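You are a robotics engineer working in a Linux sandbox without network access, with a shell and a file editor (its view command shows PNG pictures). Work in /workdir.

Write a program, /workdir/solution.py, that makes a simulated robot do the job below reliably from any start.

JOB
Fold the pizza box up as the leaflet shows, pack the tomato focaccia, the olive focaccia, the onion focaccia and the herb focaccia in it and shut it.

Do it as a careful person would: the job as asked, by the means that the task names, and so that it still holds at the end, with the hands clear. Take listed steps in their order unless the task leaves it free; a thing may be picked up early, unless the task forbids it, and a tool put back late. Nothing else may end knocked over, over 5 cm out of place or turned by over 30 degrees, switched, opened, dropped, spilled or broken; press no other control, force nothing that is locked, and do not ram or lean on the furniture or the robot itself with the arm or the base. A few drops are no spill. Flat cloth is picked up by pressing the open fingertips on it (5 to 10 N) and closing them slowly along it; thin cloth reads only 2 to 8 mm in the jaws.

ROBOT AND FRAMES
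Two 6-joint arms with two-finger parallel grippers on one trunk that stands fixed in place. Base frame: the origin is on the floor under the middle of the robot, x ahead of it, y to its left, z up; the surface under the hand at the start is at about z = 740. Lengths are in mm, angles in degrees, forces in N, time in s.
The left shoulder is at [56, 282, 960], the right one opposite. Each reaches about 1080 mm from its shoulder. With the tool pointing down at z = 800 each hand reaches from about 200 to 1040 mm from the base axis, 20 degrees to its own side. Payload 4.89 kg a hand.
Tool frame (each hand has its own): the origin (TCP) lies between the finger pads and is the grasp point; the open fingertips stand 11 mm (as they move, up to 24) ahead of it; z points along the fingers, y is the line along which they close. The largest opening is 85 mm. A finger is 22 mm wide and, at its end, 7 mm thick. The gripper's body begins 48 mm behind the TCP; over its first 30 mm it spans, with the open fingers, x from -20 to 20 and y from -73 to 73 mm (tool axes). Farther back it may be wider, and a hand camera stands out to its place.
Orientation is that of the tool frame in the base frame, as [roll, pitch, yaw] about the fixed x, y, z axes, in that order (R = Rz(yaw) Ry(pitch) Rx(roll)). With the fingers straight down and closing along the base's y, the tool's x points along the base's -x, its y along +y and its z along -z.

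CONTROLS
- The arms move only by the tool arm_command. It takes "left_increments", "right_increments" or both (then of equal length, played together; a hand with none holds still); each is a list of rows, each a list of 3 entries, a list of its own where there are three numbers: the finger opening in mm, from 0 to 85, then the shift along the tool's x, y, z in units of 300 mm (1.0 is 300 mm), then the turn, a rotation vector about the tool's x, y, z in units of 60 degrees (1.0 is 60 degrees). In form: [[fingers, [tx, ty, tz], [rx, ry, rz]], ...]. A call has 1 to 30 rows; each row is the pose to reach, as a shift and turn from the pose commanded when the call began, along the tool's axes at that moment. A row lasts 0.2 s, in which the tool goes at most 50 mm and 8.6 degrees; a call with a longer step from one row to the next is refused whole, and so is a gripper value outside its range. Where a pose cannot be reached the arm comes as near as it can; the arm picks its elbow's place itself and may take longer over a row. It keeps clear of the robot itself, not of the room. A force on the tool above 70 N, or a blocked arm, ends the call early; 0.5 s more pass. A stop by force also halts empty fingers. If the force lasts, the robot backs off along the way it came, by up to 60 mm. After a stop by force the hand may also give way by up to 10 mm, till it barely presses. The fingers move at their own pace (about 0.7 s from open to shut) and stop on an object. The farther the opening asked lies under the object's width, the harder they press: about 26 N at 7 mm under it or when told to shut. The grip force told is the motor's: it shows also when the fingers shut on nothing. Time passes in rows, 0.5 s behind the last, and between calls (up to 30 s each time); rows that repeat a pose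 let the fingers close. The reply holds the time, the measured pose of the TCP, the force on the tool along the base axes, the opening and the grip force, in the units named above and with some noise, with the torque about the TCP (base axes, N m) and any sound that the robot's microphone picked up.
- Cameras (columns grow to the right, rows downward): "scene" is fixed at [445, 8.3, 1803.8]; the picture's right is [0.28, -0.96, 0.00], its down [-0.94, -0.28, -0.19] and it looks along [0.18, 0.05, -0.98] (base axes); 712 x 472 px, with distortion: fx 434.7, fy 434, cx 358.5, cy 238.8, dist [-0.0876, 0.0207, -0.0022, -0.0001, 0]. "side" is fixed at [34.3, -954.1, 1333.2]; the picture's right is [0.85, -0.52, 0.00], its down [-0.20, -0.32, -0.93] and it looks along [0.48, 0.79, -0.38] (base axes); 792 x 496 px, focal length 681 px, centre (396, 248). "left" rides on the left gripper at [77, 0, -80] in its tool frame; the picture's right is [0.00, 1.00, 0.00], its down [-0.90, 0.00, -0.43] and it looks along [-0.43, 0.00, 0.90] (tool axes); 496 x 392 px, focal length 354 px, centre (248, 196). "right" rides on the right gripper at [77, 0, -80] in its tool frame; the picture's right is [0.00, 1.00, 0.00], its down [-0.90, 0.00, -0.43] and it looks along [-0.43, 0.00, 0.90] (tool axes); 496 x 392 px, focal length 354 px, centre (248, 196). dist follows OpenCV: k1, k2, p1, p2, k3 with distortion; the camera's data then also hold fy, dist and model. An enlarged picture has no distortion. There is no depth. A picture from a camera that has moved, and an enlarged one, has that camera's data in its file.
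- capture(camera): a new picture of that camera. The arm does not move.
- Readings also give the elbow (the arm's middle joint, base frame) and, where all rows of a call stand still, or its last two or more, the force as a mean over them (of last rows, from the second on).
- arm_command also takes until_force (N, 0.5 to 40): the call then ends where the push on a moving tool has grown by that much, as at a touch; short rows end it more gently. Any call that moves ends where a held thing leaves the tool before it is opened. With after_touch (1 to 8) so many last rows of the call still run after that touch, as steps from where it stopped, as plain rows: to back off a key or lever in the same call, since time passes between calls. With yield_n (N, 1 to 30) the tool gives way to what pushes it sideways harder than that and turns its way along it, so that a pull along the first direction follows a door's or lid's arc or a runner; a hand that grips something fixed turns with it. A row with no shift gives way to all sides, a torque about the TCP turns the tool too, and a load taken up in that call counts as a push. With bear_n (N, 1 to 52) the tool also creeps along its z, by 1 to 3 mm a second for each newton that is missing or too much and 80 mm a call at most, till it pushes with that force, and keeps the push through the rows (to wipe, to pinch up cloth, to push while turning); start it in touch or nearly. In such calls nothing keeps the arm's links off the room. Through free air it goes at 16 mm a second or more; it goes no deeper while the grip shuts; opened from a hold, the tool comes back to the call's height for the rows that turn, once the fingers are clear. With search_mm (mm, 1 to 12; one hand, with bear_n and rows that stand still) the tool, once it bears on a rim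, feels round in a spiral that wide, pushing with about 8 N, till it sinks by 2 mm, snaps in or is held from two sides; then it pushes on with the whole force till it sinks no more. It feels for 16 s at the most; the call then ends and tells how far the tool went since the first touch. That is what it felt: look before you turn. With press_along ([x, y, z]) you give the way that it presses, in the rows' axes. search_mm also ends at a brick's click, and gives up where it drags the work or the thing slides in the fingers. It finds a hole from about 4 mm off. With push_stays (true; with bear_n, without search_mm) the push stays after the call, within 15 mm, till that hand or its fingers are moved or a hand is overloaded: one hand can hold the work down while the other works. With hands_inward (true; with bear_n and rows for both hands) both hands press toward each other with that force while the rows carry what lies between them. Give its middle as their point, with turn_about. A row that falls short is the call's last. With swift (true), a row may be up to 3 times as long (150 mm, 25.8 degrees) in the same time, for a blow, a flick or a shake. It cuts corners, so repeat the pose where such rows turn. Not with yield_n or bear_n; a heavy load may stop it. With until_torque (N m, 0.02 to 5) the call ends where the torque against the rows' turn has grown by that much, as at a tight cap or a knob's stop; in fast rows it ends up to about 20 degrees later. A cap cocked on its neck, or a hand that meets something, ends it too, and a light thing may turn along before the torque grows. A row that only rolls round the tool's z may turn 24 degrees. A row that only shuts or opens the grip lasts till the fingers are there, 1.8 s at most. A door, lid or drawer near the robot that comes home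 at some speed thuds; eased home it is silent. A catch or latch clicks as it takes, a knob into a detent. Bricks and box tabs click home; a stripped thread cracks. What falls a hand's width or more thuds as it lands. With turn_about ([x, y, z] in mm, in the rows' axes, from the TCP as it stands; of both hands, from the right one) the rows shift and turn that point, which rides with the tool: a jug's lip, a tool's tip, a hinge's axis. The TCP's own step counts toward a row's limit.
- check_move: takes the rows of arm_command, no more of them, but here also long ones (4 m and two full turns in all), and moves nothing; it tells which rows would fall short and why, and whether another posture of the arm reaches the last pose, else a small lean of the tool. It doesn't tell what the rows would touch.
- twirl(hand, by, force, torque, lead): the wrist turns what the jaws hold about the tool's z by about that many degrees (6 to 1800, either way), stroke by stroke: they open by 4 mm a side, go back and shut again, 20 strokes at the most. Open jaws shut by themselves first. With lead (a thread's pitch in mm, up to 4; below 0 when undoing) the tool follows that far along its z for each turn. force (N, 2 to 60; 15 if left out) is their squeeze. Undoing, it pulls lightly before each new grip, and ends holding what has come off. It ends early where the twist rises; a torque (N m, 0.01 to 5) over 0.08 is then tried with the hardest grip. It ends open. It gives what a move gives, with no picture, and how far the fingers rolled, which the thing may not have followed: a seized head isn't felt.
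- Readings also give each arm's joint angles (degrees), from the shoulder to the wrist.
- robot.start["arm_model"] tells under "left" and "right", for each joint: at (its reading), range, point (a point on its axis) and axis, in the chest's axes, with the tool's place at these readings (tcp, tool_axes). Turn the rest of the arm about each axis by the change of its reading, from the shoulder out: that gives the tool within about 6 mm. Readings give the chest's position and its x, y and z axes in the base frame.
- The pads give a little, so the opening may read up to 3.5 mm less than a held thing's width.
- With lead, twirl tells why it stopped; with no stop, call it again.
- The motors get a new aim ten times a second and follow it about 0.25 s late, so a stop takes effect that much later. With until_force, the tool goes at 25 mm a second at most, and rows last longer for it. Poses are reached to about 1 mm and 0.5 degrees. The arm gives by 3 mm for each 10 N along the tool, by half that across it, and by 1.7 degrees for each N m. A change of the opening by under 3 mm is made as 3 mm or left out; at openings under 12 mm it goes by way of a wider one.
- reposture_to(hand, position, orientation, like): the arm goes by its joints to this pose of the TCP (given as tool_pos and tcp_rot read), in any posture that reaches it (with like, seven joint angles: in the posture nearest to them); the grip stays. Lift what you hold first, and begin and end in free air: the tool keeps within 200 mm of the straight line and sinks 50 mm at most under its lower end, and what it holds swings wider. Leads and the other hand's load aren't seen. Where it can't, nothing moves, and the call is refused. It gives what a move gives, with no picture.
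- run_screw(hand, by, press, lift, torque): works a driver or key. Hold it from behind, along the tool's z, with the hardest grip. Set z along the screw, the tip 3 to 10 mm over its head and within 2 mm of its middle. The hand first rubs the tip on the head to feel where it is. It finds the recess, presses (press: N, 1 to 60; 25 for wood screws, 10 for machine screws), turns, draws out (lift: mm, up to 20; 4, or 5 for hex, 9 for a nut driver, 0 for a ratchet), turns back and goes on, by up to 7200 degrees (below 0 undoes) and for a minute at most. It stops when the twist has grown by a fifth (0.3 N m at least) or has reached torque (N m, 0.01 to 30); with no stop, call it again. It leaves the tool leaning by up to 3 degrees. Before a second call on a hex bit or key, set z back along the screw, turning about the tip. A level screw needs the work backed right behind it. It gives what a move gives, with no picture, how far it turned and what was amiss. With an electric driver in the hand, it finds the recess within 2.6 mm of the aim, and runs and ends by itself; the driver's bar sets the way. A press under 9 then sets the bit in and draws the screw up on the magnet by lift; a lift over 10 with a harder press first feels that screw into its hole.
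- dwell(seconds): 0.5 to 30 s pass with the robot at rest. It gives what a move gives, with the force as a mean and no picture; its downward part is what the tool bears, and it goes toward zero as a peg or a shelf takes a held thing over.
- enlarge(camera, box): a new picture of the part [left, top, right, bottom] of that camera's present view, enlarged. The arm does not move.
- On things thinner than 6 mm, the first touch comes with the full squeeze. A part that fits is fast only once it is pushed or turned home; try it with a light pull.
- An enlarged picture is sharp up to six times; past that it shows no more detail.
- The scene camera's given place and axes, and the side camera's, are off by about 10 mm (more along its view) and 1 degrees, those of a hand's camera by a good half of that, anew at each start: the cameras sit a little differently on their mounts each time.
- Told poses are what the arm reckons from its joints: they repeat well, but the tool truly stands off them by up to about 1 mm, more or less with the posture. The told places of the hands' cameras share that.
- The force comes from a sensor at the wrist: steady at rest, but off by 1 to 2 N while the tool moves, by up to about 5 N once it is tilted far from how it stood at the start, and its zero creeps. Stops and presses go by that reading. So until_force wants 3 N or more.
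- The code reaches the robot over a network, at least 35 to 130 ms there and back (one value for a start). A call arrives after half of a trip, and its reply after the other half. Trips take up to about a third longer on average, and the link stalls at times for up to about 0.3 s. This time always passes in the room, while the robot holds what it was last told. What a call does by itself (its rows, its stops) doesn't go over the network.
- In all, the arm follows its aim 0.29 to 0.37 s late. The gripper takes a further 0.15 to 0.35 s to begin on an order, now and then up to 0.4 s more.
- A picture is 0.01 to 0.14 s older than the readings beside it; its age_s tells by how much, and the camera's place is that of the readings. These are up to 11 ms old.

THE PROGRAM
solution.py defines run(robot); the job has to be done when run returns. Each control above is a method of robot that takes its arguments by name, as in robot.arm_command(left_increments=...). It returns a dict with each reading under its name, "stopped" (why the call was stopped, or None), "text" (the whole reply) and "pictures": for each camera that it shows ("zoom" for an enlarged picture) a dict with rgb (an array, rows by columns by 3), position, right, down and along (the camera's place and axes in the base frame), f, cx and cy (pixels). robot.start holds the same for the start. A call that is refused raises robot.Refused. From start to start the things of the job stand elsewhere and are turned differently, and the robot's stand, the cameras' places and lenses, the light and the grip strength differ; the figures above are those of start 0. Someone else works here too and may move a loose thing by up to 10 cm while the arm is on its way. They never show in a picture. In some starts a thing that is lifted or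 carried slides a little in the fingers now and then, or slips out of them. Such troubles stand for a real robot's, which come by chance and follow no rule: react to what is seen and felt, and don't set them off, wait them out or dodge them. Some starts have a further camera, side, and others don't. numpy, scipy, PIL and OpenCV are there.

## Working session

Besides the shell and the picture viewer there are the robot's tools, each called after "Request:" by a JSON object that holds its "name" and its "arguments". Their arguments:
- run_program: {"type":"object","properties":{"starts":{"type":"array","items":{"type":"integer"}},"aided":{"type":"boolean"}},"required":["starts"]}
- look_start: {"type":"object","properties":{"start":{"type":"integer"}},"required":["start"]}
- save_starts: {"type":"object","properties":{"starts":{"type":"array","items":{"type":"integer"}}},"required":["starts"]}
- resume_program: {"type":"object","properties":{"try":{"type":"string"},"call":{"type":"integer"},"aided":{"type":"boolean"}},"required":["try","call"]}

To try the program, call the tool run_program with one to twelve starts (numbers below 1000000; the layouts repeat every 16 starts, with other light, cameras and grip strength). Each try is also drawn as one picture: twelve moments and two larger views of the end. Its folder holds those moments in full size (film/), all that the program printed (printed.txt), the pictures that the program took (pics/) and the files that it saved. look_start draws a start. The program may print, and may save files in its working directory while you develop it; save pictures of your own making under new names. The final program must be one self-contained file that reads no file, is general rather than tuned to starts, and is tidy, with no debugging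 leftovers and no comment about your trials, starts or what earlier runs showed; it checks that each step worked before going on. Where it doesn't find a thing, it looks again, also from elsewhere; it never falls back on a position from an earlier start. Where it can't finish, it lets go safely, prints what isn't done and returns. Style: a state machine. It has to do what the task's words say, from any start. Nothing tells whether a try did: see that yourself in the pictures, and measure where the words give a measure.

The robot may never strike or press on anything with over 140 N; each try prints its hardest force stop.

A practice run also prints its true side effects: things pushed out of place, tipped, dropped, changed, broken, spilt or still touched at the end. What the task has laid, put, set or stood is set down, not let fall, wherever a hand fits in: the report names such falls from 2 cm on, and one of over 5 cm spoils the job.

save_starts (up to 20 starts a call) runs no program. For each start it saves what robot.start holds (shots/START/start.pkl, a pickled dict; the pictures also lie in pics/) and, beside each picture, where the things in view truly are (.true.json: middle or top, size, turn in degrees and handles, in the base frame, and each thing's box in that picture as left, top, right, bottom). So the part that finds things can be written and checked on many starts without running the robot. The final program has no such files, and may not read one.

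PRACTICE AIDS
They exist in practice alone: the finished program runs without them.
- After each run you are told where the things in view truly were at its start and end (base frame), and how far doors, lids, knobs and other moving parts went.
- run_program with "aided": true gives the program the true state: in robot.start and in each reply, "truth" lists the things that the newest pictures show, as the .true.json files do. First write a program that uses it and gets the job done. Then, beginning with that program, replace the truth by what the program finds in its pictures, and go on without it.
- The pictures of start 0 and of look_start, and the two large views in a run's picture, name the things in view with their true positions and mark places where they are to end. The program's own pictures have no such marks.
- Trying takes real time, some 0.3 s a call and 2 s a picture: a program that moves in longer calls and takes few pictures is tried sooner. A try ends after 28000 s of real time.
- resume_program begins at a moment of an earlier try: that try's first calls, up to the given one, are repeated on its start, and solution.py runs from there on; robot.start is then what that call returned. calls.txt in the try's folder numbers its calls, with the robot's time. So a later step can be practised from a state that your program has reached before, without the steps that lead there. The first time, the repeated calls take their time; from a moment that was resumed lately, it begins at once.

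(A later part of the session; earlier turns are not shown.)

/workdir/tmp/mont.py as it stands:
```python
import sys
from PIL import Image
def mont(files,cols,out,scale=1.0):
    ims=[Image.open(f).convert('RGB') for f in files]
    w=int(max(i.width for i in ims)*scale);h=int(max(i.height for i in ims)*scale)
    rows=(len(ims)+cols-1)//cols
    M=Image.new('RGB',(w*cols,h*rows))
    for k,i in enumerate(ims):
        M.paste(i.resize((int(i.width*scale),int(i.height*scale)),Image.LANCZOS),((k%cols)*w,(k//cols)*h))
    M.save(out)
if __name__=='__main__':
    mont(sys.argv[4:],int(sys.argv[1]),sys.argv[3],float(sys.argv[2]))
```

Request:
{"name": "run_program", "arguments": {"starts": [7205,7216,7233,7250,7276,7290,7300,7325,7335,7347,7371,7391]}}

```text
start 7205: the program ran to its end; ended at 864 s after 455 calls; force stops 0; side effects: none; picture: runs/091_start7205/film.png
truly, at the start (base frame, mm): pizza box middle [792.0, 42.0, 741.0], turned -5.0 degrees; tomato focaccia middle [918.0, -383.0, 760.0], turned -30.0 degrees; pizza box inside top [793.0, 44.0, 743.0], turned -5.0 degrees; olive focaccia middle [954.0, -311.0, 760.0], turned -36.0 degrees; onion focaccia middle [1004.0, -248.0, 760.0], turned -30.0 degrees; herb focaccia middle [1040.0, -177.0, 760.0], turned -36.0 degrees; pizza box left back ear middle [688.0, 172.0, 741.0], turned to 0.0 degrees (shut 90.0, open 0.0); pizza box left side middle [677.0, 52.0, 741.0], turned to 0.0 degrees (shut 90.0, open 0.0); pizza box left lid wing middle [708.0, 290.0, 741.0], turned to 0.0 degrees (shut 90.0, open 0.0); pizza box left front ear middle [667.0, -70.0, 741.0], turned to -0.0 degrees (shut 90.0, open 0.0); pizza box back wall middle [803.0, 162.0, 741.0], turned to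 -0.0 degrees (shut 90.0, open 0.0); pizza box lid middle [813.0, 277.0, 741.0], turned to 0.0 degrees (shut 90.0, open 0.0); pizza box inner wall middle [777.0, -133.0, 741.0], turned to 0.0 degrees (shut 90.0, open 0.0); pizza box front wall middle [782.0, -78.0, 741.0], turned to -0.0 degrees (shut 90.0, open 0.0); pizza box wall top middle [780.0, -106.0, 741.0], turned to -0.0 degrees (shut 90.0, open 0.0)
truly, at the end (base frame, mm): pizza box middle [693.0, 90.0, 741.0], turned -1.0 degrees; tomato focaccia middle [732.0, 127.0, 753.0], turned -1.0 degrees; pizza box inside top [693.0, 92.0, 743.0], turned -1.0 degrees; olive focaccia middle [654.0, 129.0, 753.0], turned -1.0 degrees; onion focaccia middle [732.0, 61.0, 753.0], turned -1.0 degrees; herb focaccia middle [656.0, 63.0, 753.0], turned -1.0 degrees; pizza box left back ear middle [629.0, 185.0, 766.0], turned to 89.4 degrees (shut 90.0, open 0.0)
truly, parts that move: pizza box left back ear turns from 90 (shut) to 0 (open) degrees: 0 at the start, -9.3 to 149.2 on the way, 89.4 at the end; pizza box left side turns from 90 (shut) to 0 (open) degrees: 0 at the start, 0 to 139 on the way, 89.4 at the end; pizza box left lid wing turns from 90 (shut) to 0 (open) degrees: 0 at the start, 0 to 154.4 on the way, 89.2 at the end; pizza box left front ear turns from 90 (shut) to 0 (open) degrees: -0 at the start, -9.3 to 143.8 on the way, 89.6 at the end; pizza box back wall turns from 90 (shut) to 0 (open) degrees: -0 at the start, -0.3 to 90.5 on the way, 87.5 at the end; pizza box lid turns from 90 (shut) to 0 (open) degrees: 0 at the start, -0.8 to 93.9 on the way, 93.9 at the end; pizza box inner wall turns from 90 (shut) to 0 (open) degrees: 0 at the start, -0.3 to 122 on the way, 91.8 at the end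; pizza box front wall turns from 90 (shut) to 0 (open) degrees: -0 at the start, -0 to 91.4 on the way, 89.4 at the end
The box is folded, packed and shut.

start 7216: the program ran to its end; ended at 926 s after 459 calls; force stops 0; side effects: none; picture: runs/091_start7216/film.png
truly, at the start (base frame, mm): pizza box middle [623.0, 130.0, 741.0], turned -4.0 degrees; tomato focaccia middle [816.0, -169.0, 760.0], turned 113.0 degrees; pizza box inside top [624.0, 132.0, 743.0], turned -4.0 degrees; olive focaccia middle [744.0, -205.0, 760.0], turned 107.0 degrees; onion focaccia middle [666.0, -225.0, 760.0], turned 113.0 degrees; herb focaccia middle [594.0, -260.0, 760.0], turned 107.0 degrees; focaccia board middle [705.0, -215.0, 745.0], turned 110.0 degrees; pizza box left side middle [508.0, 137.0, 741.0], turned to 0.0 degrees (shut 90.0, open 0.0); pizza box left back ear middle [516.0, 257.0, 741.0], turned to 0.0 degrees (shut 90.0, open 0.0); pizza box left front ear middle [501.0, 15.0, 741.0], turned to -0.0 degrees (shut 90.0, open 0.0); pizza box front wall middle [616.0, 10.0, 741.0], turned to -0.0 degrees (shut 90.0, open 0.0); pizza box back wall middle [631.0, 251.0, 741.0], turned to -0.0 degrees (shut 90.0, open 0.0); pizza box wall top middle [614.0, -18.0, 741.0], turned to -0.0 degrees (shut 90.0, open 0.0); pizza box inner wall middle [612.0, -45.0, 741.0], turned to 0.0 degrees (shut 90.0, open 0.0); pizza box right side middle [739.0, 123.0, 741.0], turned to 0.0 degrees (shut 90.0, open 0.0); pizza box right back ear middle [746.0, 243.0, 741.0], turned to 0.0 degrees (shut 90.0, open 0.0)
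truly, at the end (base frame, mm): pizza box middle [588.0, 90.0, 741.0], turned -2.0 degrees; tomato focaccia middle [629.0, 127.0, 753.0], turned 179.0 degrees; pizza box inside top [588.0, 92.0, 743.0], turned -2.0 degrees; olive focaccia middle [550.0, 129.0, 753.0], turned 179.0 degrees; onion focaccia middle [627.0, 61.0, 753.0], turned 179.0 degrees; herb focaccia middle [551.0, 63.0, 753.0], turned 179.0 degrees; pizza box left back ear middle [526.0, 186.0, 766.0], turned to 89.4 degrees (shut 90.0, open 0.0); pizza box back wall middle [590.0, 188.0, 766.0], turned to 87.5 degrees (shut 90.0, open 0.0)
truly, parts that move: pizza box left side turns from 90 (shut) to 0 (open) degrees: 0 at the start, 0 to 138.2 on the way, 89.5 at the end; pizza box left back ear turns from 90 (shut) to 0 (open) degrees: 0 at the start, -7.6 to 147.7 on the way, 89.4 at the end; pizza box left front ear turns from 90 (shut) to 0 (open) degrees: -0 at the start, -7.6 to 141.6 on the way, 89.6 at the end; pizza box front wall turns from 90 (shut) to 0 (open) degrees: -0 at the start, -0 to 91.4 on the way, 89.4 at the end; pizza box back wall turns from 90 (shut) to 0 (open) degrees: -0 at the start, -0.6 to 90.5 on the way, 87.5 at the end; pizza box wall top turns from 90 (shut) to 0 (open) degrees: -0 at the start, -0 to 87 on the way, 86.8 at the end; pizza box inner wall turns from 90 (shut) to 0 (open) degrees: 0 at the start, 0 to 121.8 on the way, 92.3 at the end; pizza box right side turns from 90 (shut) to 0 (open) degrees: 0 at the start, 0 to 139.6 on the way, 89.5 at the end
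The box is folded, packed and shut.

start 7233: the program ran to its end; ended at 869 s after 455 calls; force stops 0; side effects: none; picture: runs/091_start7233/film.png
truly, at the start (base frame, mm): pizza box middle [621.0, 51.0, 741.0], turned 12.0 degrees; tomato focaccia middle [831.0, -122.0, 760.0], turned -161.0 degrees; pizza box inside top [621.0, 53.0, 743.0], turned 12.0 degrees; olive focaccia middle [860.0, -196.0, 760.0], turned -167.0 degrees; onion focaccia middle [874.0, -276.0, 760.0], turned -161.0 degrees; herb focaccia middle [903.0, -351.0, 760.0], turned -167.0 degrees; pizza box back wall middle [597.0, 169.0, 741.0], turned to -0.0 degrees (shut 90.0, open 0.0); pizza box right side middle [735.0, 75.0, 741.0], turned to 0.0 degrees (shut 90.0, open 0.0); pizza box right back ear middle [710.0, 193.0, 741.0], turned to 0.0 degrees (shut 90.0, open 0.0); pizza box left side middle [508.0, 28.0, 741.0], turned to 0.0 degrees (shut 90.0, open 0.0); pizza box left back ear middle [484.0, 145.0, 741.0], turned to 0.0 degrees (shut 90.0, open 0.0); pizza box front wall middle [646.0, -67.0, 741.0], turned to -0.0 degrees (shut 90.0, open 0.0); pizza box lid middle [573.0, 283.0, 741.0], turned to 0.0 degrees (shut 90.0, open 0.0); pizza box wall top middle [652.0, -94.0, 741.0], turned to -0.0 degrees (shut 90.0, open 0.0); pizza box right front ear middle [759.0, -45.0, 741.0], turned to -0.0 degrees (shut 90.0, open 0.0); pizza box left front ear middle [533.0, -92.0, 741.0], turned to -0.0 degrees (shut 90.0, open 0.0)
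truly, at the end (base frame, mm): pizza box middle [588.0, 90.0, 741.0], turned 0.0 degrees; tomato focaccia middle [627.0, 128.0, 753.0], turned 180.0 degrees; pizza box inside top [588.0, 92.0, 743.0], turned 0.0 degrees; olive focaccia middle [549.0, 129.0, 753.0], turned 179.0 degrees; onion focaccia middle [625.0, 62.0, 753.0], turned 180.0 degrees; herb focaccia middle [548.0, 63.0, 753.0], turned 180.0 degrees; pizza box left back ear middle [524.0, 184.0, 766.0], turned to 89.4 degrees (shut 90.0, open 0.0); pizza box back wall middle [588.0, 188.0, 766.0], turned to 87.5 degrees (shut 90.0, open 0.0)
truly, parts that move: pizza box back wall turns from 90 (shut) to 0 (open) degrees: -0 at the start, -0.5 to 90.5 on the way, 87.5 at the end; pizza box right side turns from 90 (shut) to 0 (open) degrees: 0 at the start, 0 to 138.5 on the way, 89.5 at the end; pizza box right back ear turns from 90 (shut) to 0 (open) degrees: 0 at the start, -8.3 to 147.5 on the way, 89.4 at the end; pizza box left side turns from 90 (shut) to 0 (open) degrees: 0 at the start, 0 to 138.1 on the way, 89.5 at the end; pizza box left back ear turns from 90 (shut) to 0 (open) degrees: 0 at the start, -7.5 to 146.3 on the way, 89.4 at the end; pizza box front wall turns from 90 (shut) to 0 (open) degrees: -0 at the start, -0 to 92.6 on the way, 89.4 at the end; pizza box lid turns from 90 (shut) to 0 (open) degrees: 0 at the start, -0.8 to 94.1 on the way, 94.1 at the end; pizza box wall top turns from 90 (shut) to 0 (open) degrees: -0 at the start, -0 to 88.2 on the way, 88.1 at the end
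The box is folded, packed and shut.

start 7250: the program ran to its end; ended at 911 s after 449 calls; force stops 0; side effects: none; picture: runs/091_start7250/film.png
truly, at the start (base frame, mm): pizza box middle [837.0, 133.0, 741.0], turned 15.0 degrees; tomato focaccia middle [765.0, -355.0, 760.0], turned -25.0 degrees; pizza box inside top [836.0, 135.0, 743.0], turned 15.0 degrees; olive focaccia middle [795.0, -281.0, 760.0], turned -31.0 degrees; onion focaccia middle [840.0, -214.0, 760.0], turned -25.0 degrees; herb focaccia middle [871.0, -139.0, 760.0], turned -31.0 degrees; pizza box left back ear middle [695.0, 221.0, 741.0], turned to 0.0 degrees (shut 90.0, open 0.0); pizza box left side middle [725.0, 104.0, 741.0], turned to 0.0 degrees (shut 90.0, open 0.0); pizza box left lid wing middle [674.0, 338.0, 741.0], turned to 0.0 degrees (shut 90.0, open 0.0); focaccia board middle [818.0, -247.0, 745.0], turned -28.0 degrees; pizza box left front ear middle [756.0, -14.0, 741.0], turned to -0.0 degrees (shut 90.0, open 0.0); pizza box back wall middle [806.0, 250.0, 741.0], turned to -0.0 degrees (shut 90.0, open 0.0); pizza box lid middle [777.0, 362.0, 741.0], turned to 0.0 degrees (shut 90.0, open 0.0); pizza box front wall middle [867.0, 16.0, 741.0], turned to -0.0 degrees (shut 90.0, open 0.0)
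truly, at the end (base frame, mm): pizza box middle [747.0, 94.0, 741.0], turned 0.0 degrees; tomato focaccia middle [786.0, 132.0, 753.0], turned 1.0 degrees; pizza box inside top [747.0, 96.0, 743.0], turned 0.0 degrees; olive focaccia middle [707.0, 131.0, 753.0], turned 1.0 degrees; onion focaccia middle [786.0, 66.0, 753.0], turned 0.0 degrees; herb focaccia middle [708.0, 65.0, 753.0], turned 1.0 degrees
truly, parts that move: pizza box left back ear turns from 90 (shut) to 0 (open) degrees: 0 at the start, -5.6 to 148.7 on the way, 89.4 at the end; pizza box left side turns from 90 (shut) to 0 (open) degrees: 0 at the start, 0 to 137.2 on the way, 89.4 at the end; pizza box left lid wing turns from 90 (shut) to 0 (open) degrees: 0 at the start, -0.5 to 154.7 on the way, 89.4 at the end; pizza box left front ear turns from 90 (shut) to 0 (open) degrees: -0 at the start, -5.6 to 142.3 on the way, 89.6 at the end; pizza box back wall turns from 90 (shut) to 0 (open) degrees: -0 at the start, -0.2 to 90.5 on the way, 87.4 at the end; pizza box lid turns from 90 (shut) to 0 (open) degrees: 0 at the start, -0.8 to 93.5 on the way, 93.5 at the end; pizza box front wall turns from 90 (shut) to 0 (open) degrees: -0 at the start, -0 to 92 on the way, 89.4 at the end; pizza box lid flap turns from 90 (shut) to 0 (open) degrees: 0 at the start, 0 to 103.8 on the way, 86.2 at the end
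The box is folded, packed and shut.

start 7276: the program ran to its end; ended at 844 s after 451 calls; force stops 0; side effects: none; picture: runs/091_start7276/film.png
truly, at the start (base frame, mm): pizza box middle [752.0, 133.0, 741.0], turned -4.0 degrees; tomato focaccia middle [800.0, -509.0, 760.0], turned -2.0 degrees; pizza box inside top [752.0, 135.0, 743.0], turned -4.0 degrees; olive focaccia middle [799.0, -429.0, 760.0], turned -8.0 degrees; onion focaccia middle [815.0, -350.0, 760.0], turned -2.0 degrees; herb focaccia middle [814.0, -270.0, 760.0], turned -8.0 degrees; pizza box back wall middle [760.0, 253.0, 741.0], turned to -0.0 degrees (shut 90.0, open 0.0); pizza box left back ear middle [645.0, 261.0, 741.0], turned to 0.0 degrees (shut 90.0, open 0.0); pizza box left side middle [636.0, 141.0, 741.0], turned to 0.0 degrees (shut 90.0, open 0.0); pizza box lid middle [769.0, 368.0, 741.0], turned to 0.0 degrees (shut 90.0, open 0.0); pizza box right back ear middle [876.0, 244.0, 741.0], turned to 0.0 degrees (shut 90.0, open 0.0); pizza box left lid wing middle [664.0, 380.0, 741.0], turned to 0.0 degrees (shut 90.0, open 0.0); pizza box right side middle [867.0, 124.0, 741.0], turned to 0.0 degrees (shut 90.0, open 0.0); pizza box front wall middle [743.0, 12.0, 741.0], turned to -0.0 degrees (shut 90.0, open 0.0); pizza box left front ear middle [627.0, 19.0, 741.0], turned to -0.0 degrees (shut 90.0, open 0.0); pizza box wall top middle [741.0, -15.0, 741.0], turned to -0.0 degrees (shut 90.0, open 0.0)
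truly, at the end (base frame, mm): pizza box middle [688.0, 94.0, 741.0], turned -1.0 degrees; tomato focaccia middle [728.0, 131.0, 753.0], turned -1.0 degrees; pizza box inside top [689.0, 95.0, 743.0], turned -1.0 degrees; olive focaccia middle [651.0, 132.0, 753.0], turned -1.0 degrees; onion focaccia middle [727.0, 65.0, 753.0], turned -1.0 degrees; herb focaccia middle [649.0, 66.0, 753.0], turned -1.0 degrees; pizza box left back ear middle [625.0, 188.0, 766.0], turned to 89.4 degrees (shut 90.0, open 0.0)
truly, parts that move: pizza box back wall turns from 90 (shut) to 0 (open) degrees: -0 at the start, -0.3 to 90.5 on the way, 87.5 at the end; pizza box left back ear turns from 90 (shut) to 0 (open) degrees: 0 at the start, -7.6 to 148.1 on the way, 89.4 at the end; pizza box left side turns from 90 (shut) to 0 (open) degrees: 0 at the start, -0.1 to 138.2 on the way, 89.5 at the end; pizza box lid turns from 90 (shut) to 0 (open) degrees: 0 at the start, -0.9 to 94.1 on the way, 94.1 at the end; pizza box right back ear turns from 90 (shut) to 0 (open) degrees: 0 at the start, -8.6 to 146.6 on the way, 89.4 at the end; pizza box left lid wing turns from 90 (shut) to 0 (open) degrees: 0 at the start, 0 to 154.7 on the way, 89.7 at the end; pizza box right side turns from 90 (shut) to 0 (open) degrees: 0 at the start, 0 to 138.6 on the way, 89.5 at the end; pizza box front wall turns from 90 (shut) to 0 (open) degrees: -0 at the start, -0 to 91.5 on the way, 89.4 at the end
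The box is folded, packed and shut.

start 7290: the program ran to its end; ended at 902 s after 476 calls; force stops 0; side effects: none; picture: runs/091_start7290/film.png
truly, at the start (base frame, mm): pizza box middle [799.0, 233.0, 741.0], turned 7.0 degrees; tomato focaccia middle [999.0, -326.0, 760.0], turned 13.0 degrees; pizza box inside top [799.0, 235.0, 743.0], turned 7.0 degrees; olive focaccia middle [978.0, -249.0, 760.0], turned 7.0 degrees; onion focaccia middle [973.0, -168.0, 760.0], turned 13.0 degrees; herb focaccia middle [951.0, -91.0, 760.0], turned 7.0 degrees; pizza box left side middle [685.0, 219.0, 741.0], turned to 0.0 degrees (shut 90.0, open 0.0); pizza box left back ear middle [670.0, 338.0, 741.0], turned to 0.0 degrees (shut 90.0, open 0.0); pizza box left front ear middle [700.0, 97.0, 741.0], turned to -0.0 degrees (shut 90.0, open 0.0); pizza box back wall middle [784.0, 353.0, 741.0], turned to -0.0 degrees (shut 90.0, open 0.0); pizza box left lid wing middle [664.0, 457.0, 741.0], turned to 0.0 degrees (shut 90.0, open 0.0); pizza box front wall middle [815.0, 113.0, 741.0], turned to -0.0 degrees (shut 90.0, open 0.0); pizza box wall top middle [818.0, 86.0, 741.0], turned to -0.0 degrees (shut 90.0, open 0.0); pizza box lid middle [769.0, 468.0, 741.0], turned to 0.0 degrees (shut 90.0, open 0.0); pizza box inner wall middle [822.0, 60.0, 741.0], turned to 0.0 degrees (shut 90.0, open 0.0); pizza box right side middle [914.0, 248.0, 741.0], turned to 0.0 degrees (shut 90.0, open 0.0)
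truly, at the end (base frame, mm): pizza box middle [694.0, 91.0, 741.0], turned 0.0 degrees; tomato focaccia middle [732.0, 129.0, 753.0], turned 0.0 degrees; pizza box inside top [694.0, 93.0, 743.0], turned 0.0 degrees; olive focaccia middle [655.0, 129.0, 753.0], turned 0.0 degrees; onion focaccia middle [733.0, 62.0, 753.0], turned 0.0 degrees; herb focaccia middle [655.0, 62.0, 753.0], turned -1.0 degrees; pizza box left back ear middle [630.0, 185.0, 766.0], turned to 89.4 degrees (shut 90.0, open 0.0)
truly, parts that move: pizza box left side turns from 90 (shut) to 0 (open) degrees: 0 at the start, 0 to 138.2 on the way, 89.5 at the end; pizza box left back ear turns from 90 (shut) to 0 (open) degrees: 0 at the start, -7.9 to 147.3 on the way, 89.4 at the end; pizza box left front ear turns from 90 (shut) to 0 (open) degrees: -0 at the start, -7.9 to 141.4 on the way, 89.6 at the end; pizza box back wall turns from 90 (shut) to 0 (open) degrees: -0 at the start, -0.2 to 90.5 on the way, 87.5 at the end; pizza box left lid wing turns from 90 (shut) to 0 (open) degrees: 0 at the start, -0.2 to 154.8 on the way, 89.9 at the end; pizza box front wall turns from 90 (shut) to 0 (open) degrees: -0 at the start, -0 to 92.6 on the way, 89.4 at the end; pizza box wall top turns from 90 (shut) to 0 (open) degrees: -0 at the start, -0 to 87.3 on the way, 87.2 at the end; pizza box lid turns from 90 (shut) to 0 (open) degrees: 0 at the start, -0.8 to 94.3 on the way, 94.3 at the end
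The box is folded, packed and shut.

start 7300: the program ran to its end; ended at 868 s after 449 calls; force stops 0; side effects: none; picture: runs/091_start7300/film.png
truly, at the start (base frame, mm): pizza box middle [764.0, 229.0, 741.0], turned 1.0 degrees; tomato focaccia middle [983.0, -279.0, 760.0], turned 46.0 degrees; pizza box inside top [764.0, 231.0, 743.0], turned 1.0 degrees; olive focaccia middle [923.0, -226.0, 760.0], turned 40.0 degrees; onion focaccia middle [874.0, -162.0, 760.0], turned 46.0 degrees; herb focaccia middle [814.0, -108.0, 760.0], turned 40.0 degrees; pizza box left side middle [649.0, 226.0, 741.0], turned to 0.0 degrees (shut 90.0, open 0.0); pizza box left front ear middle [652.0, 104.0, 741.0], turned to -0.0 degrees (shut 90.0, open 0.0); pizza box left back ear middle [646.0, 346.0, 741.0], turned to 0.0 degrees (shut 90.0, open 0.0); pizza box front wall middle [768.0, 108.0, 741.0], turned to -0.0 degrees (shut 90.0, open 0.0); pizza box wall top middle [768.0, 81.0, 741.0], turned to -0.0 degrees (shut 90.0, open 0.0); pizza box inner wall middle [769.0, 54.0, 741.0], turned to 0.0 degrees (shut 90.0, open 0.0); pizza box back wall middle [761.0, 350.0, 741.0], turned to -0.0 degrees (shut 90.0, open 0.0); pizza box right side middle [880.0, 232.0, 741.0], turned to 0.0 degrees (shut 90.0, open 0.0); pizza box right front ear middle [883.0, 110.0, 741.0], turned to -0.0 degrees (shut 90.0, open 0.0); pizza box left lid wing middle [653.0, 466.0, 741.0], turned to 0.0 degrees (shut 90.0, open 0.0)
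truly, at the end (base frame, mm): pizza box middle [747.0, 105.0, 741.0], turned 2.0 degrees; tomato focaccia middle [785.0, 144.0, 753.0], turned 2.0 degrees; pizza box inside top [747.0, 107.0, 743.0], turned 2.0 degrees; olive focaccia middle [708.0, 142.0, 753.0], turned 1.0 degrees; onion focaccia middle [787.0, 78.0, 753.0], turned 1.0 degrees; herb focaccia middle [709.0, 76.0, 753.0], turned 2.0 degrees
truly, parts that move: pizza box left side turns from 90 (shut) to 0 (open) degrees: 0 at the start, -0.1 to 138.3 on the way, 89.5 at the end; pizza box left front ear turns from 90 (shut) to 0 (open) degrees: -0 at the start, -8 to 142.8 on the way, 89.6 at the end; pizza box left back ear turns from 90 (shut) to 0 (open) degrees: 0 at the start, -8 to 148.8 on the way, 89.4 at the end; pizza box front wall turns from 90 (shut) to 0 (open) degrees: -0 at the start, -0 to 92.5 on the way, 89.4 at the end; pizza box wall top turns from 90 (shut) to 0 (open) degrees: -0 at the start, -0 to 86.8 on the way, 86.7 at the end; pizza box inner wall turns from 90 (shut) to 0 (open) degrees: 0 at the start, 0 to 121.7 on the way, 92.4 at the end; pizza box back wall turns from 90 (shut) to 0 (open) degrees: -0 at the start, -0.2 to 90.5 on the way, 87.5 at the end; pizza box right side turns from 90 (shut) to 0 (open) degrees: 0 at the start, 0 to 138.5 on the way, 89.5 at the end
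The box is folded, packed and shut.

start 7325: the program ran to its end; ended at 852 s after 436 calls; force stops 0; side effects: none; picture: runs/091_start7325/film.png
truly, at the start (base frame, mm): pizza box middle [802.0, 164.0, 741.0], turned 0.0 degrees; tomato focaccia middle [747.0, -170.0, 760.0], turned -96.0 degrees; pizza box inside top [802.0, 165.0, 743.0], turned 0.0 degrees; olive focaccia middle [827.0, -175.0, 760.0], turned -102.0 degrees; onion focaccia middle [905.0, -196.0, 760.0], turned -96.0 degrees; herb focaccia middle [985.0, -200.0, 760.0], turned -102.0 degrees; pizza box left side middle [687.0, 164.0, 741.0], turned to 0.0 degrees (shut 90.0, open 0.0); pizza box left front ear middle [687.0, 41.0, 741.0], turned to -0.0 degrees (shut 90.0, open 0.0); pizza box left back ear middle [687.0, 284.0, 741.0], turned to 0.0 degrees (shut 90.0, open 0.0); pizza box front wall middle [802.0, 43.0, 741.0], turned to -0.0 degrees (shut 90.0, open 0.0); focaccia board middle [866.0, -185.0, 745.0], turned -99.0 degrees; pizza box wall top middle [802.0, 16.0, 741.0], turned to -0.0 degrees (shut 90.0, open 0.0); pizza box back wall middle [803.0, 284.0, 741.0], turned to -0.0 degrees (shut 90.0, open 0.0); pizza box inner wall middle [802.0, -11.0, 741.0], turned to 0.0 degrees (shut 90.0, open 0.0); pizza box left lid wing middle [697.0, 403.0, 741.0], turned to 0.0 degrees (shut 90.0, open 0.0)
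truly, at the end (base frame, mm): pizza box middle [742.0, 101.0, 741.0], turned -1.0 degrees; tomato focaccia middle [782.0, 138.0, 753.0], turned 179.0 degrees; pizza box inside top [742.0, 102.0, 743.0], turned -1.0 degrees; olive focaccia middle [703.0, 139.0, 753.0], turned 179.0 degrees; onion focaccia middle [780.0, 72.0, 753.0], turned 179.0 degrees; herb focaccia middle [702.0, 74.0, 753.0], turned 179.0 degrees
truly, parts that move: pizza box left side turns from 90 (shut) to 0 (open) degrees: 0 at the start, 0 to 139.8 on the way, 89.5 at the end; pizza box left front ear turns from 90 (shut) to 0 (open) degrees: -0 at the start, -11.1 to 144.6 on the way, 89.6 at the end; pizza box left back ear turns from 90 (shut) to 0 (open) degrees: 0 at the start, -11 to 148.3 on the way, 89.4 at the end; pizza box front wall turns from 90 (shut) to 0 (open) degrees: -0 at the start, -0 to 92.1 on the way, 89.4 at the end; pizza box wall top turns from 90 (shut) to 0 (open) degrees: -0 at the start, -0 to 87.2 on the way, 87.1 at the end; pizza box back wall turns from 90 (shut) to 0 (open) degrees: -0 at the start, -0.2 to 90.5 on the way, 87.5 at the end; pizza box inner wall turns from 90 (shut) to 0 (open) degrees: 0 at the start, 0 to 120.1 on the way, 92.1 at the end; pizza box left lid wing turns from 90 (shut) to 0 (open) degrees: 0 at the start, 0 to 156.4 on the way, 89.8 at the end
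The box is folded, packed and shut.

start 7335: the program ran to its end; ended at 897 s after 450 calls; force stops 0; side effects: none; picture: runs/091_start7335/film.png
truly, at the start (base frame, mm): pizza box middle [773.0, 162.0, 741.0], turned -11.0 degrees; tomato focaccia middle [780.0, -275.0, 760.0], turned -117.0 degrees; pizza box inside top [773.0, 164.0, 743.0], turned -11.0 degrees; olive focaccia middle [853.0, -308.0, 760.0], turned -123.0 degrees; onion focaccia middle [918.0, -355.0, 760.0], turned -117.0 degrees; herb focaccia middle [991.0, -389.0, 760.0], turned -123.0 degrees; pizza box left side middle [659.0, 185.0, 741.0], turned to 0.0 degrees (shut 90.0, open 0.0); pizza box left front ear middle [635.0, 65.0, 741.0], turned to -0.0 degrees (shut 90.0, open 0.0); pizza box left back ear middle [683.0, 303.0, 741.0], turned to 0.0 degrees (shut 90.0, open 0.0); pizza box front wall middle [749.0, 44.0, 741.0], turned to -0.0 degrees (shut 90.0, open 0.0); pizza box wall top middle [744.0, 17.0, 741.0], turned to -0.0 degrees (shut 90.0, open 0.0); pizza box inner wall middle [738.0, -10.0, 741.0], turned to 0.0 degrees (shut 90.0, open 0.0); pizza box back wall middle [796.0, 281.0, 741.0], turned to -0.0 degrees (shut 90.0, open 0.0); focaccia board middle [885.0, -332.0, 745.0], turned -120.0 degrees; pizza box right side middle [886.0, 140.0, 741.0], turned to 0.0 degrees (shut 90.0, open 0.0); pizza box left lid wing middle [716.0, 418.0, 741.0], turned to 0.0 degrees (shut 90.0, open 0.0)
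truly, at the end (base frame, mm): pizza box middle [686.0, 92.0, 741.0], turned -2.0 degrees; tomato focaccia middle [727.0, 128.0, 753.0], turned 178.0 degrees; pizza box inside top [686.0, 94.0, 743.0], turned -2.0 degrees; olive focaccia middle [649.0, 130.0, 753.0], turned 178.0 degrees; onion focaccia middle [725.0, 62.0, 753.0], turned 178.0 degrees; herb focaccia middle [648.0, 64.0, 753.0], turned 178.0 degrees; pizza box left back ear middle [624.0, 187.0, 766.0], turned to 89.4 degrees (shut 90.0, open 0.0)
truly, parts that move: pizza box left side turns from 90 (shut) to 0 (open) degrees: 0 at the start, -0.1 to 138.6 on the way, 89.5 at the end; pizza box left front ear turns from 90 (shut) to 0 (open) degrees: -0 at the start, -8.4 to 140.6 on the way, 89.6 at the end; pizza box left back ear turns from 90 (shut) to 0 (open) degrees: 0 at the start, -8.4 to 148.4 on the way, 89.4 at the end; pizza box front wall turns from 90 (shut) to 0 (open) degrees: -0 at the start, -0 to 93 on the way, 89.4 at the end; pizza box wall top turns from 90 (shut) to 0 (open) degrees: -0 at the start, -0 to 87.1 on the way, 87 at the end; pizza box inner wall turns from 90 (shut) to 0 (open) degrees: 0 at the start, -0.5 to 120.8 on the way, 92.1 at the end; pizza box back wall turns from 90 (shut) to 0 (open) degrees: -0 at the start, -0.6 to 90.5 on the way, 87.5 at the end; pizza box right side turns from 90 (shut) to 0 (open) degrees: 0 at the start, 0 to 138.8 on the way, 89.5 at the end
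The box is folded, packed and shut.

start 7347: the program ran to its end; ended at 885 s after 458 calls; force stops 0; side effects: none; picture: runs/091_start7347/film.png
truly, at the start (base frame, mm): pizza box middle [750.0, 148.0, 741.0], turned 5.0 degrees; tomato focaccia middle [744.0, -224.0, 760.0], turned -89.0 degrees; pizza box inside top [750.0, 150.0, 743.0], turned 5.0 degrees; olive focaccia middle [824.0, -218.0, 760.0], turned -95.0 degrees; onion focaccia middle [904.0, -229.0, 760.0], turned -89.0 degrees; herb focaccia middle [984.0, -223.0, 760.0], turned -95.0 degrees; pizza box left side middle [635.0, 138.0, 741.0], turned to 0.0 degrees (shut 90.0, open 0.0); pizza box left front ear middle [647.0, 16.0, 741.0], turned to -0.0 degrees (shut 90.0, open 0.0); pizza box left back ear middle [624.0, 257.0, 741.0], turned to 0.0 degrees (shut 90.0, open 0.0); pizza box front wall middle [761.0, 28.0, 741.0], turned to -0.0 degrees (shut 90.0, open 0.0); pizza box back wall middle [739.0, 269.0, 741.0], turned to -0.0 degrees (shut 90.0, open 0.0); pizza box wall top middle [764.0, 1.0, 741.0], turned to -0.0 degrees (shut 90.0, open 0.0); pizza box left lid wing middle [623.0, 377.0, 741.0], turned to 0.0 degrees (shut 90.0, open 0.0); pizza box inner wall middle [766.0, -26.0, 741.0], turned to 0.0 degrees (shut 90.0, open 0.0); pizza box lid middle [728.0, 384.0, 741.0], turned to 0.0 degrees (shut 90.0, open 0.0); pizza box right side middle [865.0, 159.0, 741.0], turned to 0.0 degrees (shut 90.0, open 0.0)
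truly, at the end (base frame, mm): pizza box middle [696.0, 95.0, 741.0], turned 0.0 degrees; tomato focaccia middle [737.0, 133.0, 753.0], turned 180.0 degrees; pizza box inside top [696.0, 97.0, 743.0], turned 0.0 degrees; olive focaccia middle [658.0, 133.0, 753.0], turned -180.0 degrees; onion focaccia middle [736.0, 67.0, 753.0], turned -180.0 degrees; herb focaccia middle [660.0, 67.0, 753.0], turned -179.0 degrees; pizza box left back ear middle [631.0, 188.0, 766.0], turned to 89.4 degrees (shut 90.0, open 0.0)
truly, parts that move: pizza box left side turns from 90 (shut) to 0 (open) degrees: 0 at the start, 0 to 137.8 on the way, 89.5 at the end; pizza box left front ear turns from 90 (shut) to 0 (open) degrees: -0 at the start, -6.8 to 141.6 on the way, 89.6 at the end; pizza box left back ear turns from 90 (shut) to 0 (open) degrees: 0 at the start, -6.8 to 148.7 on the way, 89.4 at the end; pizza box front wall turns from 90 (shut) to 0 (open) degrees: -0 at the start, -0 to 92.5 on the way, 89.4 at the end; pizza box back wall turns from 90 (shut) to 0 (open) degrees: -0 at the start, -0.2 to 90.5 on the way, 87.5 at the end; pizza box wall top turns from 90 (shut) to 0 (open) degrees: -0 at the start, -0 to 93.3 on the way, 86.8 at the end; pizza box left lid wing turns from 90 (shut) to 0 (open) degrees: 0 at the start, -0.3 to 155.7 on the way, 90 at the end; pizza box inner wall turns from 90 (shut) to 0 (open) degrees: 0 at the start, 0 to 108.5 on the way, 92.4 at the end
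The box is folded, packed and shut.

start 7371: the program ran to its end; ended at 862 s after 456 calls; force stops 0; side effects: none; picture: runs/091_start7371/film.png
truly, at the start (base frame, mm): pizza box middle [822.0, 68.0, 741.0], turned 14.0 degrees; tomato focaccia middle [964.0, -252.0, 760.0], turned 84.0 degrees; pizza box inside top [821.0, 69.0, 743.0], turned 14.0 degrees; olive focaccia middle [884.0, -247.0, 760.0], turned 78.0 degrees; onion focaccia middle [806.0, -226.0, 760.0], turned 84.0 degrees; herb focaccia middle [726.0, -221.0, 760.0], turned 78.0 degrees; pizza box left back ear middle [680.0, 155.0, 741.0], turned to 0.0 degrees (shut 90.0, open 0.0); focaccia board middle [845.0, -237.0, 745.0], turned 81.0 degrees; pizza box left lid wing middle [660.0, 273.0, 741.0], turned to 0.0 degrees (shut 90.0, open 0.0); pizza box left side middle [710.0, 39.0, 741.0], turned to 0.0 degrees (shut 90.0, open 0.0); pizza box left front ear middle [740.0, -80.0, 741.0], turned to -0.0 degrees (shut 90.0, open 0.0); pizza box back wall middle [792.0, 185.0, 741.0], turned to -0.0 degrees (shut 90.0, open 0.0); pizza box lid middle [763.0, 297.0, 741.0], turned to 0.0 degrees (shut 90.0, open 0.0); pizza box inner wall middle [865.0, -102.0, 741.0], turned to 0.0 degrees (shut 90.0, open 0.0); pizza box wall top middle [859.0, -76.0, 741.0], turned to -0.0 degrees (shut 90.0, open 0.0)
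truly, at the end (base frame, mm): pizza box middle [747.0, 109.0, 741.0], turned 0.0 degrees; tomato focaccia middle [788.0, 147.0, 753.0], turned 0.0 degrees; pizza box inside top [747.0, 111.0, 743.0], turned 0.0 degrees; olive focaccia middle [708.0, 148.0, 753.0], turned 0.0 degrees; onion focaccia middle [784.0, 81.0, 753.0], turned 0.0 degrees; herb focaccia middle [708.0, 81.0, 753.0], turned 0.0 degrees
truly, parts that move: pizza box left back ear turns from 90 (shut) to 0 (open) degrees: 0 at the start, -7.8 to 149.7 on the way, 89.4 at the end; pizza box left lid wing turns from 90 (shut) to 0 (open) degrees: 0 at the start, -0.4 to 157 on the way, 89.5 at the end; pizza box left side turns from 90 (shut) to 0 (open) degrees: 0 at the start, -0.1 to 138.3 on the way, 89.5 at the end; pizza box left front ear turns from 90 (shut) to 0 (open) degrees: -0 at the start, -7.9 to 142.8 on the way, 89.6 at the end; pizza box back wall turns from 90 (shut) to 0 (open) degrees: -0 at the start, -0.4 to 90.5 on the way, 87.5 at the end; pizza box lid turns from 90 (shut) to 0 (open) degrees: 0 at the start, -0.9 to 94.3 on the way, 94.3 at the end; pizza box inner wall turns from 90 (shut) to 0 (open) degrees: 0 at the start, 0 to 121.6 on the way, 92.3 at the end; pizza box wall top turns from 90 (shut) to 0 (open) degrees: -0 at the start, -0 to 87 on the way, 86.9 at the end
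The box is folded, packed and shut.

start 7391: the program ran to its end; ended at 847 s after 440 calls; force stops 0; side effects: none; picture: runs/091_start7391/film.png
truly, at the start (base frame, mm): pizza box middle [835.0, 98.0, 741.0], turned -2.0 degrees; tomato focaccia middle [944.0, -401.0, 760.0], turned 6.0 degrees; pizza box inside top [835.0, 100.0, 743.0], turned -2.0 degrees; olive focaccia middle [932.0, -322.0, 760.0], turned 0.0 degrees; onion focaccia middle [936.0, -241.0, 760.0], turned 6.0 degrees; herb focaccia middle [925.0, -162.0, 760.0], turned 0.0 degrees; pizza box left back ear middle [723.0, 222.0, 741.0], turned to 0.0 degrees (shut 90.0, open 0.0); pizza box left side middle [719.0, 101.0, 741.0], turned to 0.0 degrees (shut 90.0, open 0.0); pizza box left lid wing middle [736.0, 340.0, 741.0], turned to 0.0 degrees (shut 90.0, open 0.0); pizza box back wall middle [838.0, 219.0, 741.0], turned to -0.0 degrees (shut 90.0, open 0.0); pizza box lid middle [842.0, 334.0, 741.0], turned to 0.0 degrees (shut 90.0, open 0.0); pizza box left front ear middle [716.0, -21.0, 741.0], turned to -0.0 degrees (shut 90.0, open 0.0); pizza box lid flap middle [845.0, 445.0, 741.0], turned to 0.0 degrees (shut 90.0, open 0.0); pizza box front wall middle [831.0, -23.0, 741.0], turned to -0.0 degrees (shut 90.0, open 0.0); focaccia board middle [934.0, -282.0, 745.0], turned 3.0 degrees; pizza box right back ear middle [954.0, 215.0, 741.0], turned to 0.0 degrees (shut 90.0, open 0.0)
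truly, at the end (base frame, mm): pizza box middle [732.0, 92.0, 741.0], turned -3.0 degrees; tomato focaccia middle [774.0, 128.0, 753.0], turned -3.0 degrees; pizza box inside top [732.0, 93.0, 743.0], turned -3.0 degrees; olive focaccia middle [695.0, 131.0, 753.0], turned -2.0 degrees; onion focaccia middle [770.0, 62.0, 753.0], turned -3.0 degrees; herb focaccia middle [692.0, 64.0, 753.0], turned -3.0 degrees
truly, parts that move: pizza box left back ear turns from 90 (shut) to 0 (open) degrees: 0 at the start, -7.5 to 147.5 on the way, 89.4 at the end; pizza box left side turns from 90 (shut) to 0 (open) degrees: 0 at the start, -0.1 to 138.2 on the way, 89.5 at the end; pizza box left lid wing turns from 90 (shut) to 0 (open) degrees: 0 at the start, 0 to 155.8 on the way, 89.4 at the end; pizza box back wall turns from 90 (shut) to 0 (open) degrees: -0 at the start, -0.3 to 90.5 on the way, 87.5 at the end; pizza box lid turns from 90 (shut) to 0 (open) degrees: 0 at the start, -0.8 to 94.2 on the way, 94.2 at the end; pizza box left front ear turns from 90 (shut) to 0 (open) degrees: -0 at the start, -7.6 to 141.5 on the way, 89.6 at the end; pizza box lid flap turns from 90 (shut) to 0 (open) degrees: 0 at the start, 0 to 102.4 on the way, 85.5 at the end; pizza box front wall turns from 90 (shut) to 0 (open) degrees: -0 at the start, -0 to 92.9 on the way, 89.4 at the end
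The box is folded, packed and shut.
```

```bash
cd /workdir; cmp solution.py tmp/final_C.py && cmp solution.py runs/091_start7391/solution.py && echo "solution.py = the file of run 091"; grep -n "open(\|pickle\|truth\|dbg\|import " solution.py; grep -n "#" solution.py | cut -c1-140; cat runs/091*/printed.txt | sort | uniq -c; for d in runs/091*; do echo -n "${d##*start}:$(ls $d/pics/*left.png | wc -l)/$(ls $d/pics/*right.png | wc -l) "; done; echo
python3 tmp/mont.py 6 0.55 tmp/end091.png $(for d in runs/091*; do ls $d/pics/*right.png | tail -3 | head -1; done) $(for d in runs/091*; do ls $d/pics/*right.png | tail -1; done)
```

```text
solution.py = the file of run 091
6:from collections import Counter, namedtuple
8:import cv2
9:import numpy as np
10:from scipy import ndimage
11:from scipy.optimize import least_squares
12:from scipy.spatial.transform import Rotation
64:# ---------------------------------------------------------------------------- hands and arms
67:TIP = 24.0                  # the shut fingertips stand this far ahead of the TCP
68:TIP_HALF = vec(11.0, 6.5)   # half the cross-section of the shut fingertips
69:GIVE = vec(0.15, 0.15, 0.3)  # mm that the arm gives per newton, along the tool's axes
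283:# ---------------------------------------------------------------------------- the box's shape
286:WALL = 51.0                 # the height of the folded walls
341:# ---------------------------------------------------------------------------- pictures
598:# ---------------------------------------------------------------------------- the focaccia
601:CRUST = 20.0                # the height of a piece's top
682:# ---------------------------------------------------------------------------- working the card
684:HOLD_N = 45.0               # the push that pins the card
685:EDGE_N = 20.0, 20.0, 26.0   # the pushes on a panel's edge, one for each go at lifting it
686:CLEAR = 130.0               # fingertips at this height pass over the open box
961:# ---------------------------------------------------------------------------- the job
968:GRIP = 45.6                 # the opening that holds a piece without a dent
969:GAPE, EASED = 62.0, 56.0    # the openings that pass over a piece in the open, and among others in the box
970:EMPTY_N = 0.4               # below this grip force the fingers hold nothing
971:OVER = 62.0                 # a carried piece's underside: low, yet clear of the wall even if it sags
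972:WORK_Y = 90.0               # both hands reach all of the box best with its base here
973:VISITS, TROUBLES = 14, 10   # how often a state may be entered, and how much may go wrong in all
991:    # ------------------------------------------------------------------------ looking
1060:    # ------------------------------------------------------------------------ getting ready
1162:    # ------------------------------------------------------------------------ folding
1247:        self.placed_at = None       # what follows can be done anywhere
1258:    # ------------------------------------------------------------------------ packing
1425:    # ------------------------------------------------------------------------ shutting
1452:    # ------------------------------------------------------------------------ troubles
1478:            self.edge -= 4          # the finger may have met the table's edge before the wing
     12 The box is folded, packed and shut.
7205:21/29 7216:21/31 7233:21/29 7250:21/29 7276:21/29 7290:22/32 7300:20/31 7325:20/29 7335:21/29 7347:21/29 7371:21/30 7391:20/30 
```

View /workdir/tmp/end091.png

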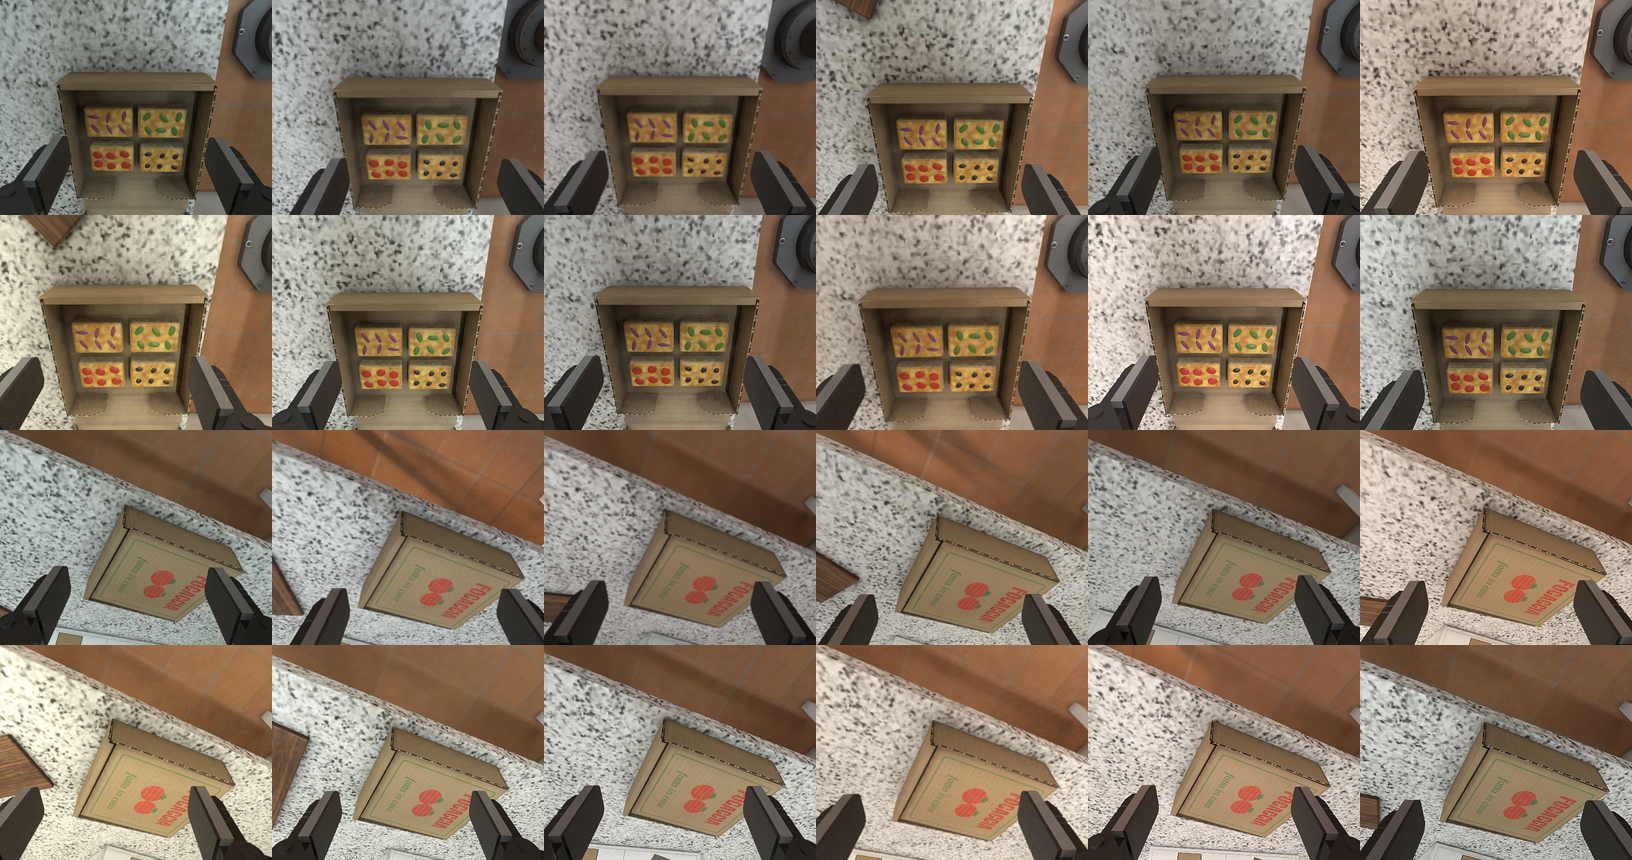

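```bash
cd /workdir && cmp solution.py tmp/final_C.py && echo "identical to tested file" && python3 -m py_compile solution.py && echo "compiles" && wc -l solution.py && grep -nE "open\(|pickle|np\.load|imread|imwrite|truth|\.save\(" solution.py | head
```

```text
identical to tested file
compiles
1516 solution.py
```

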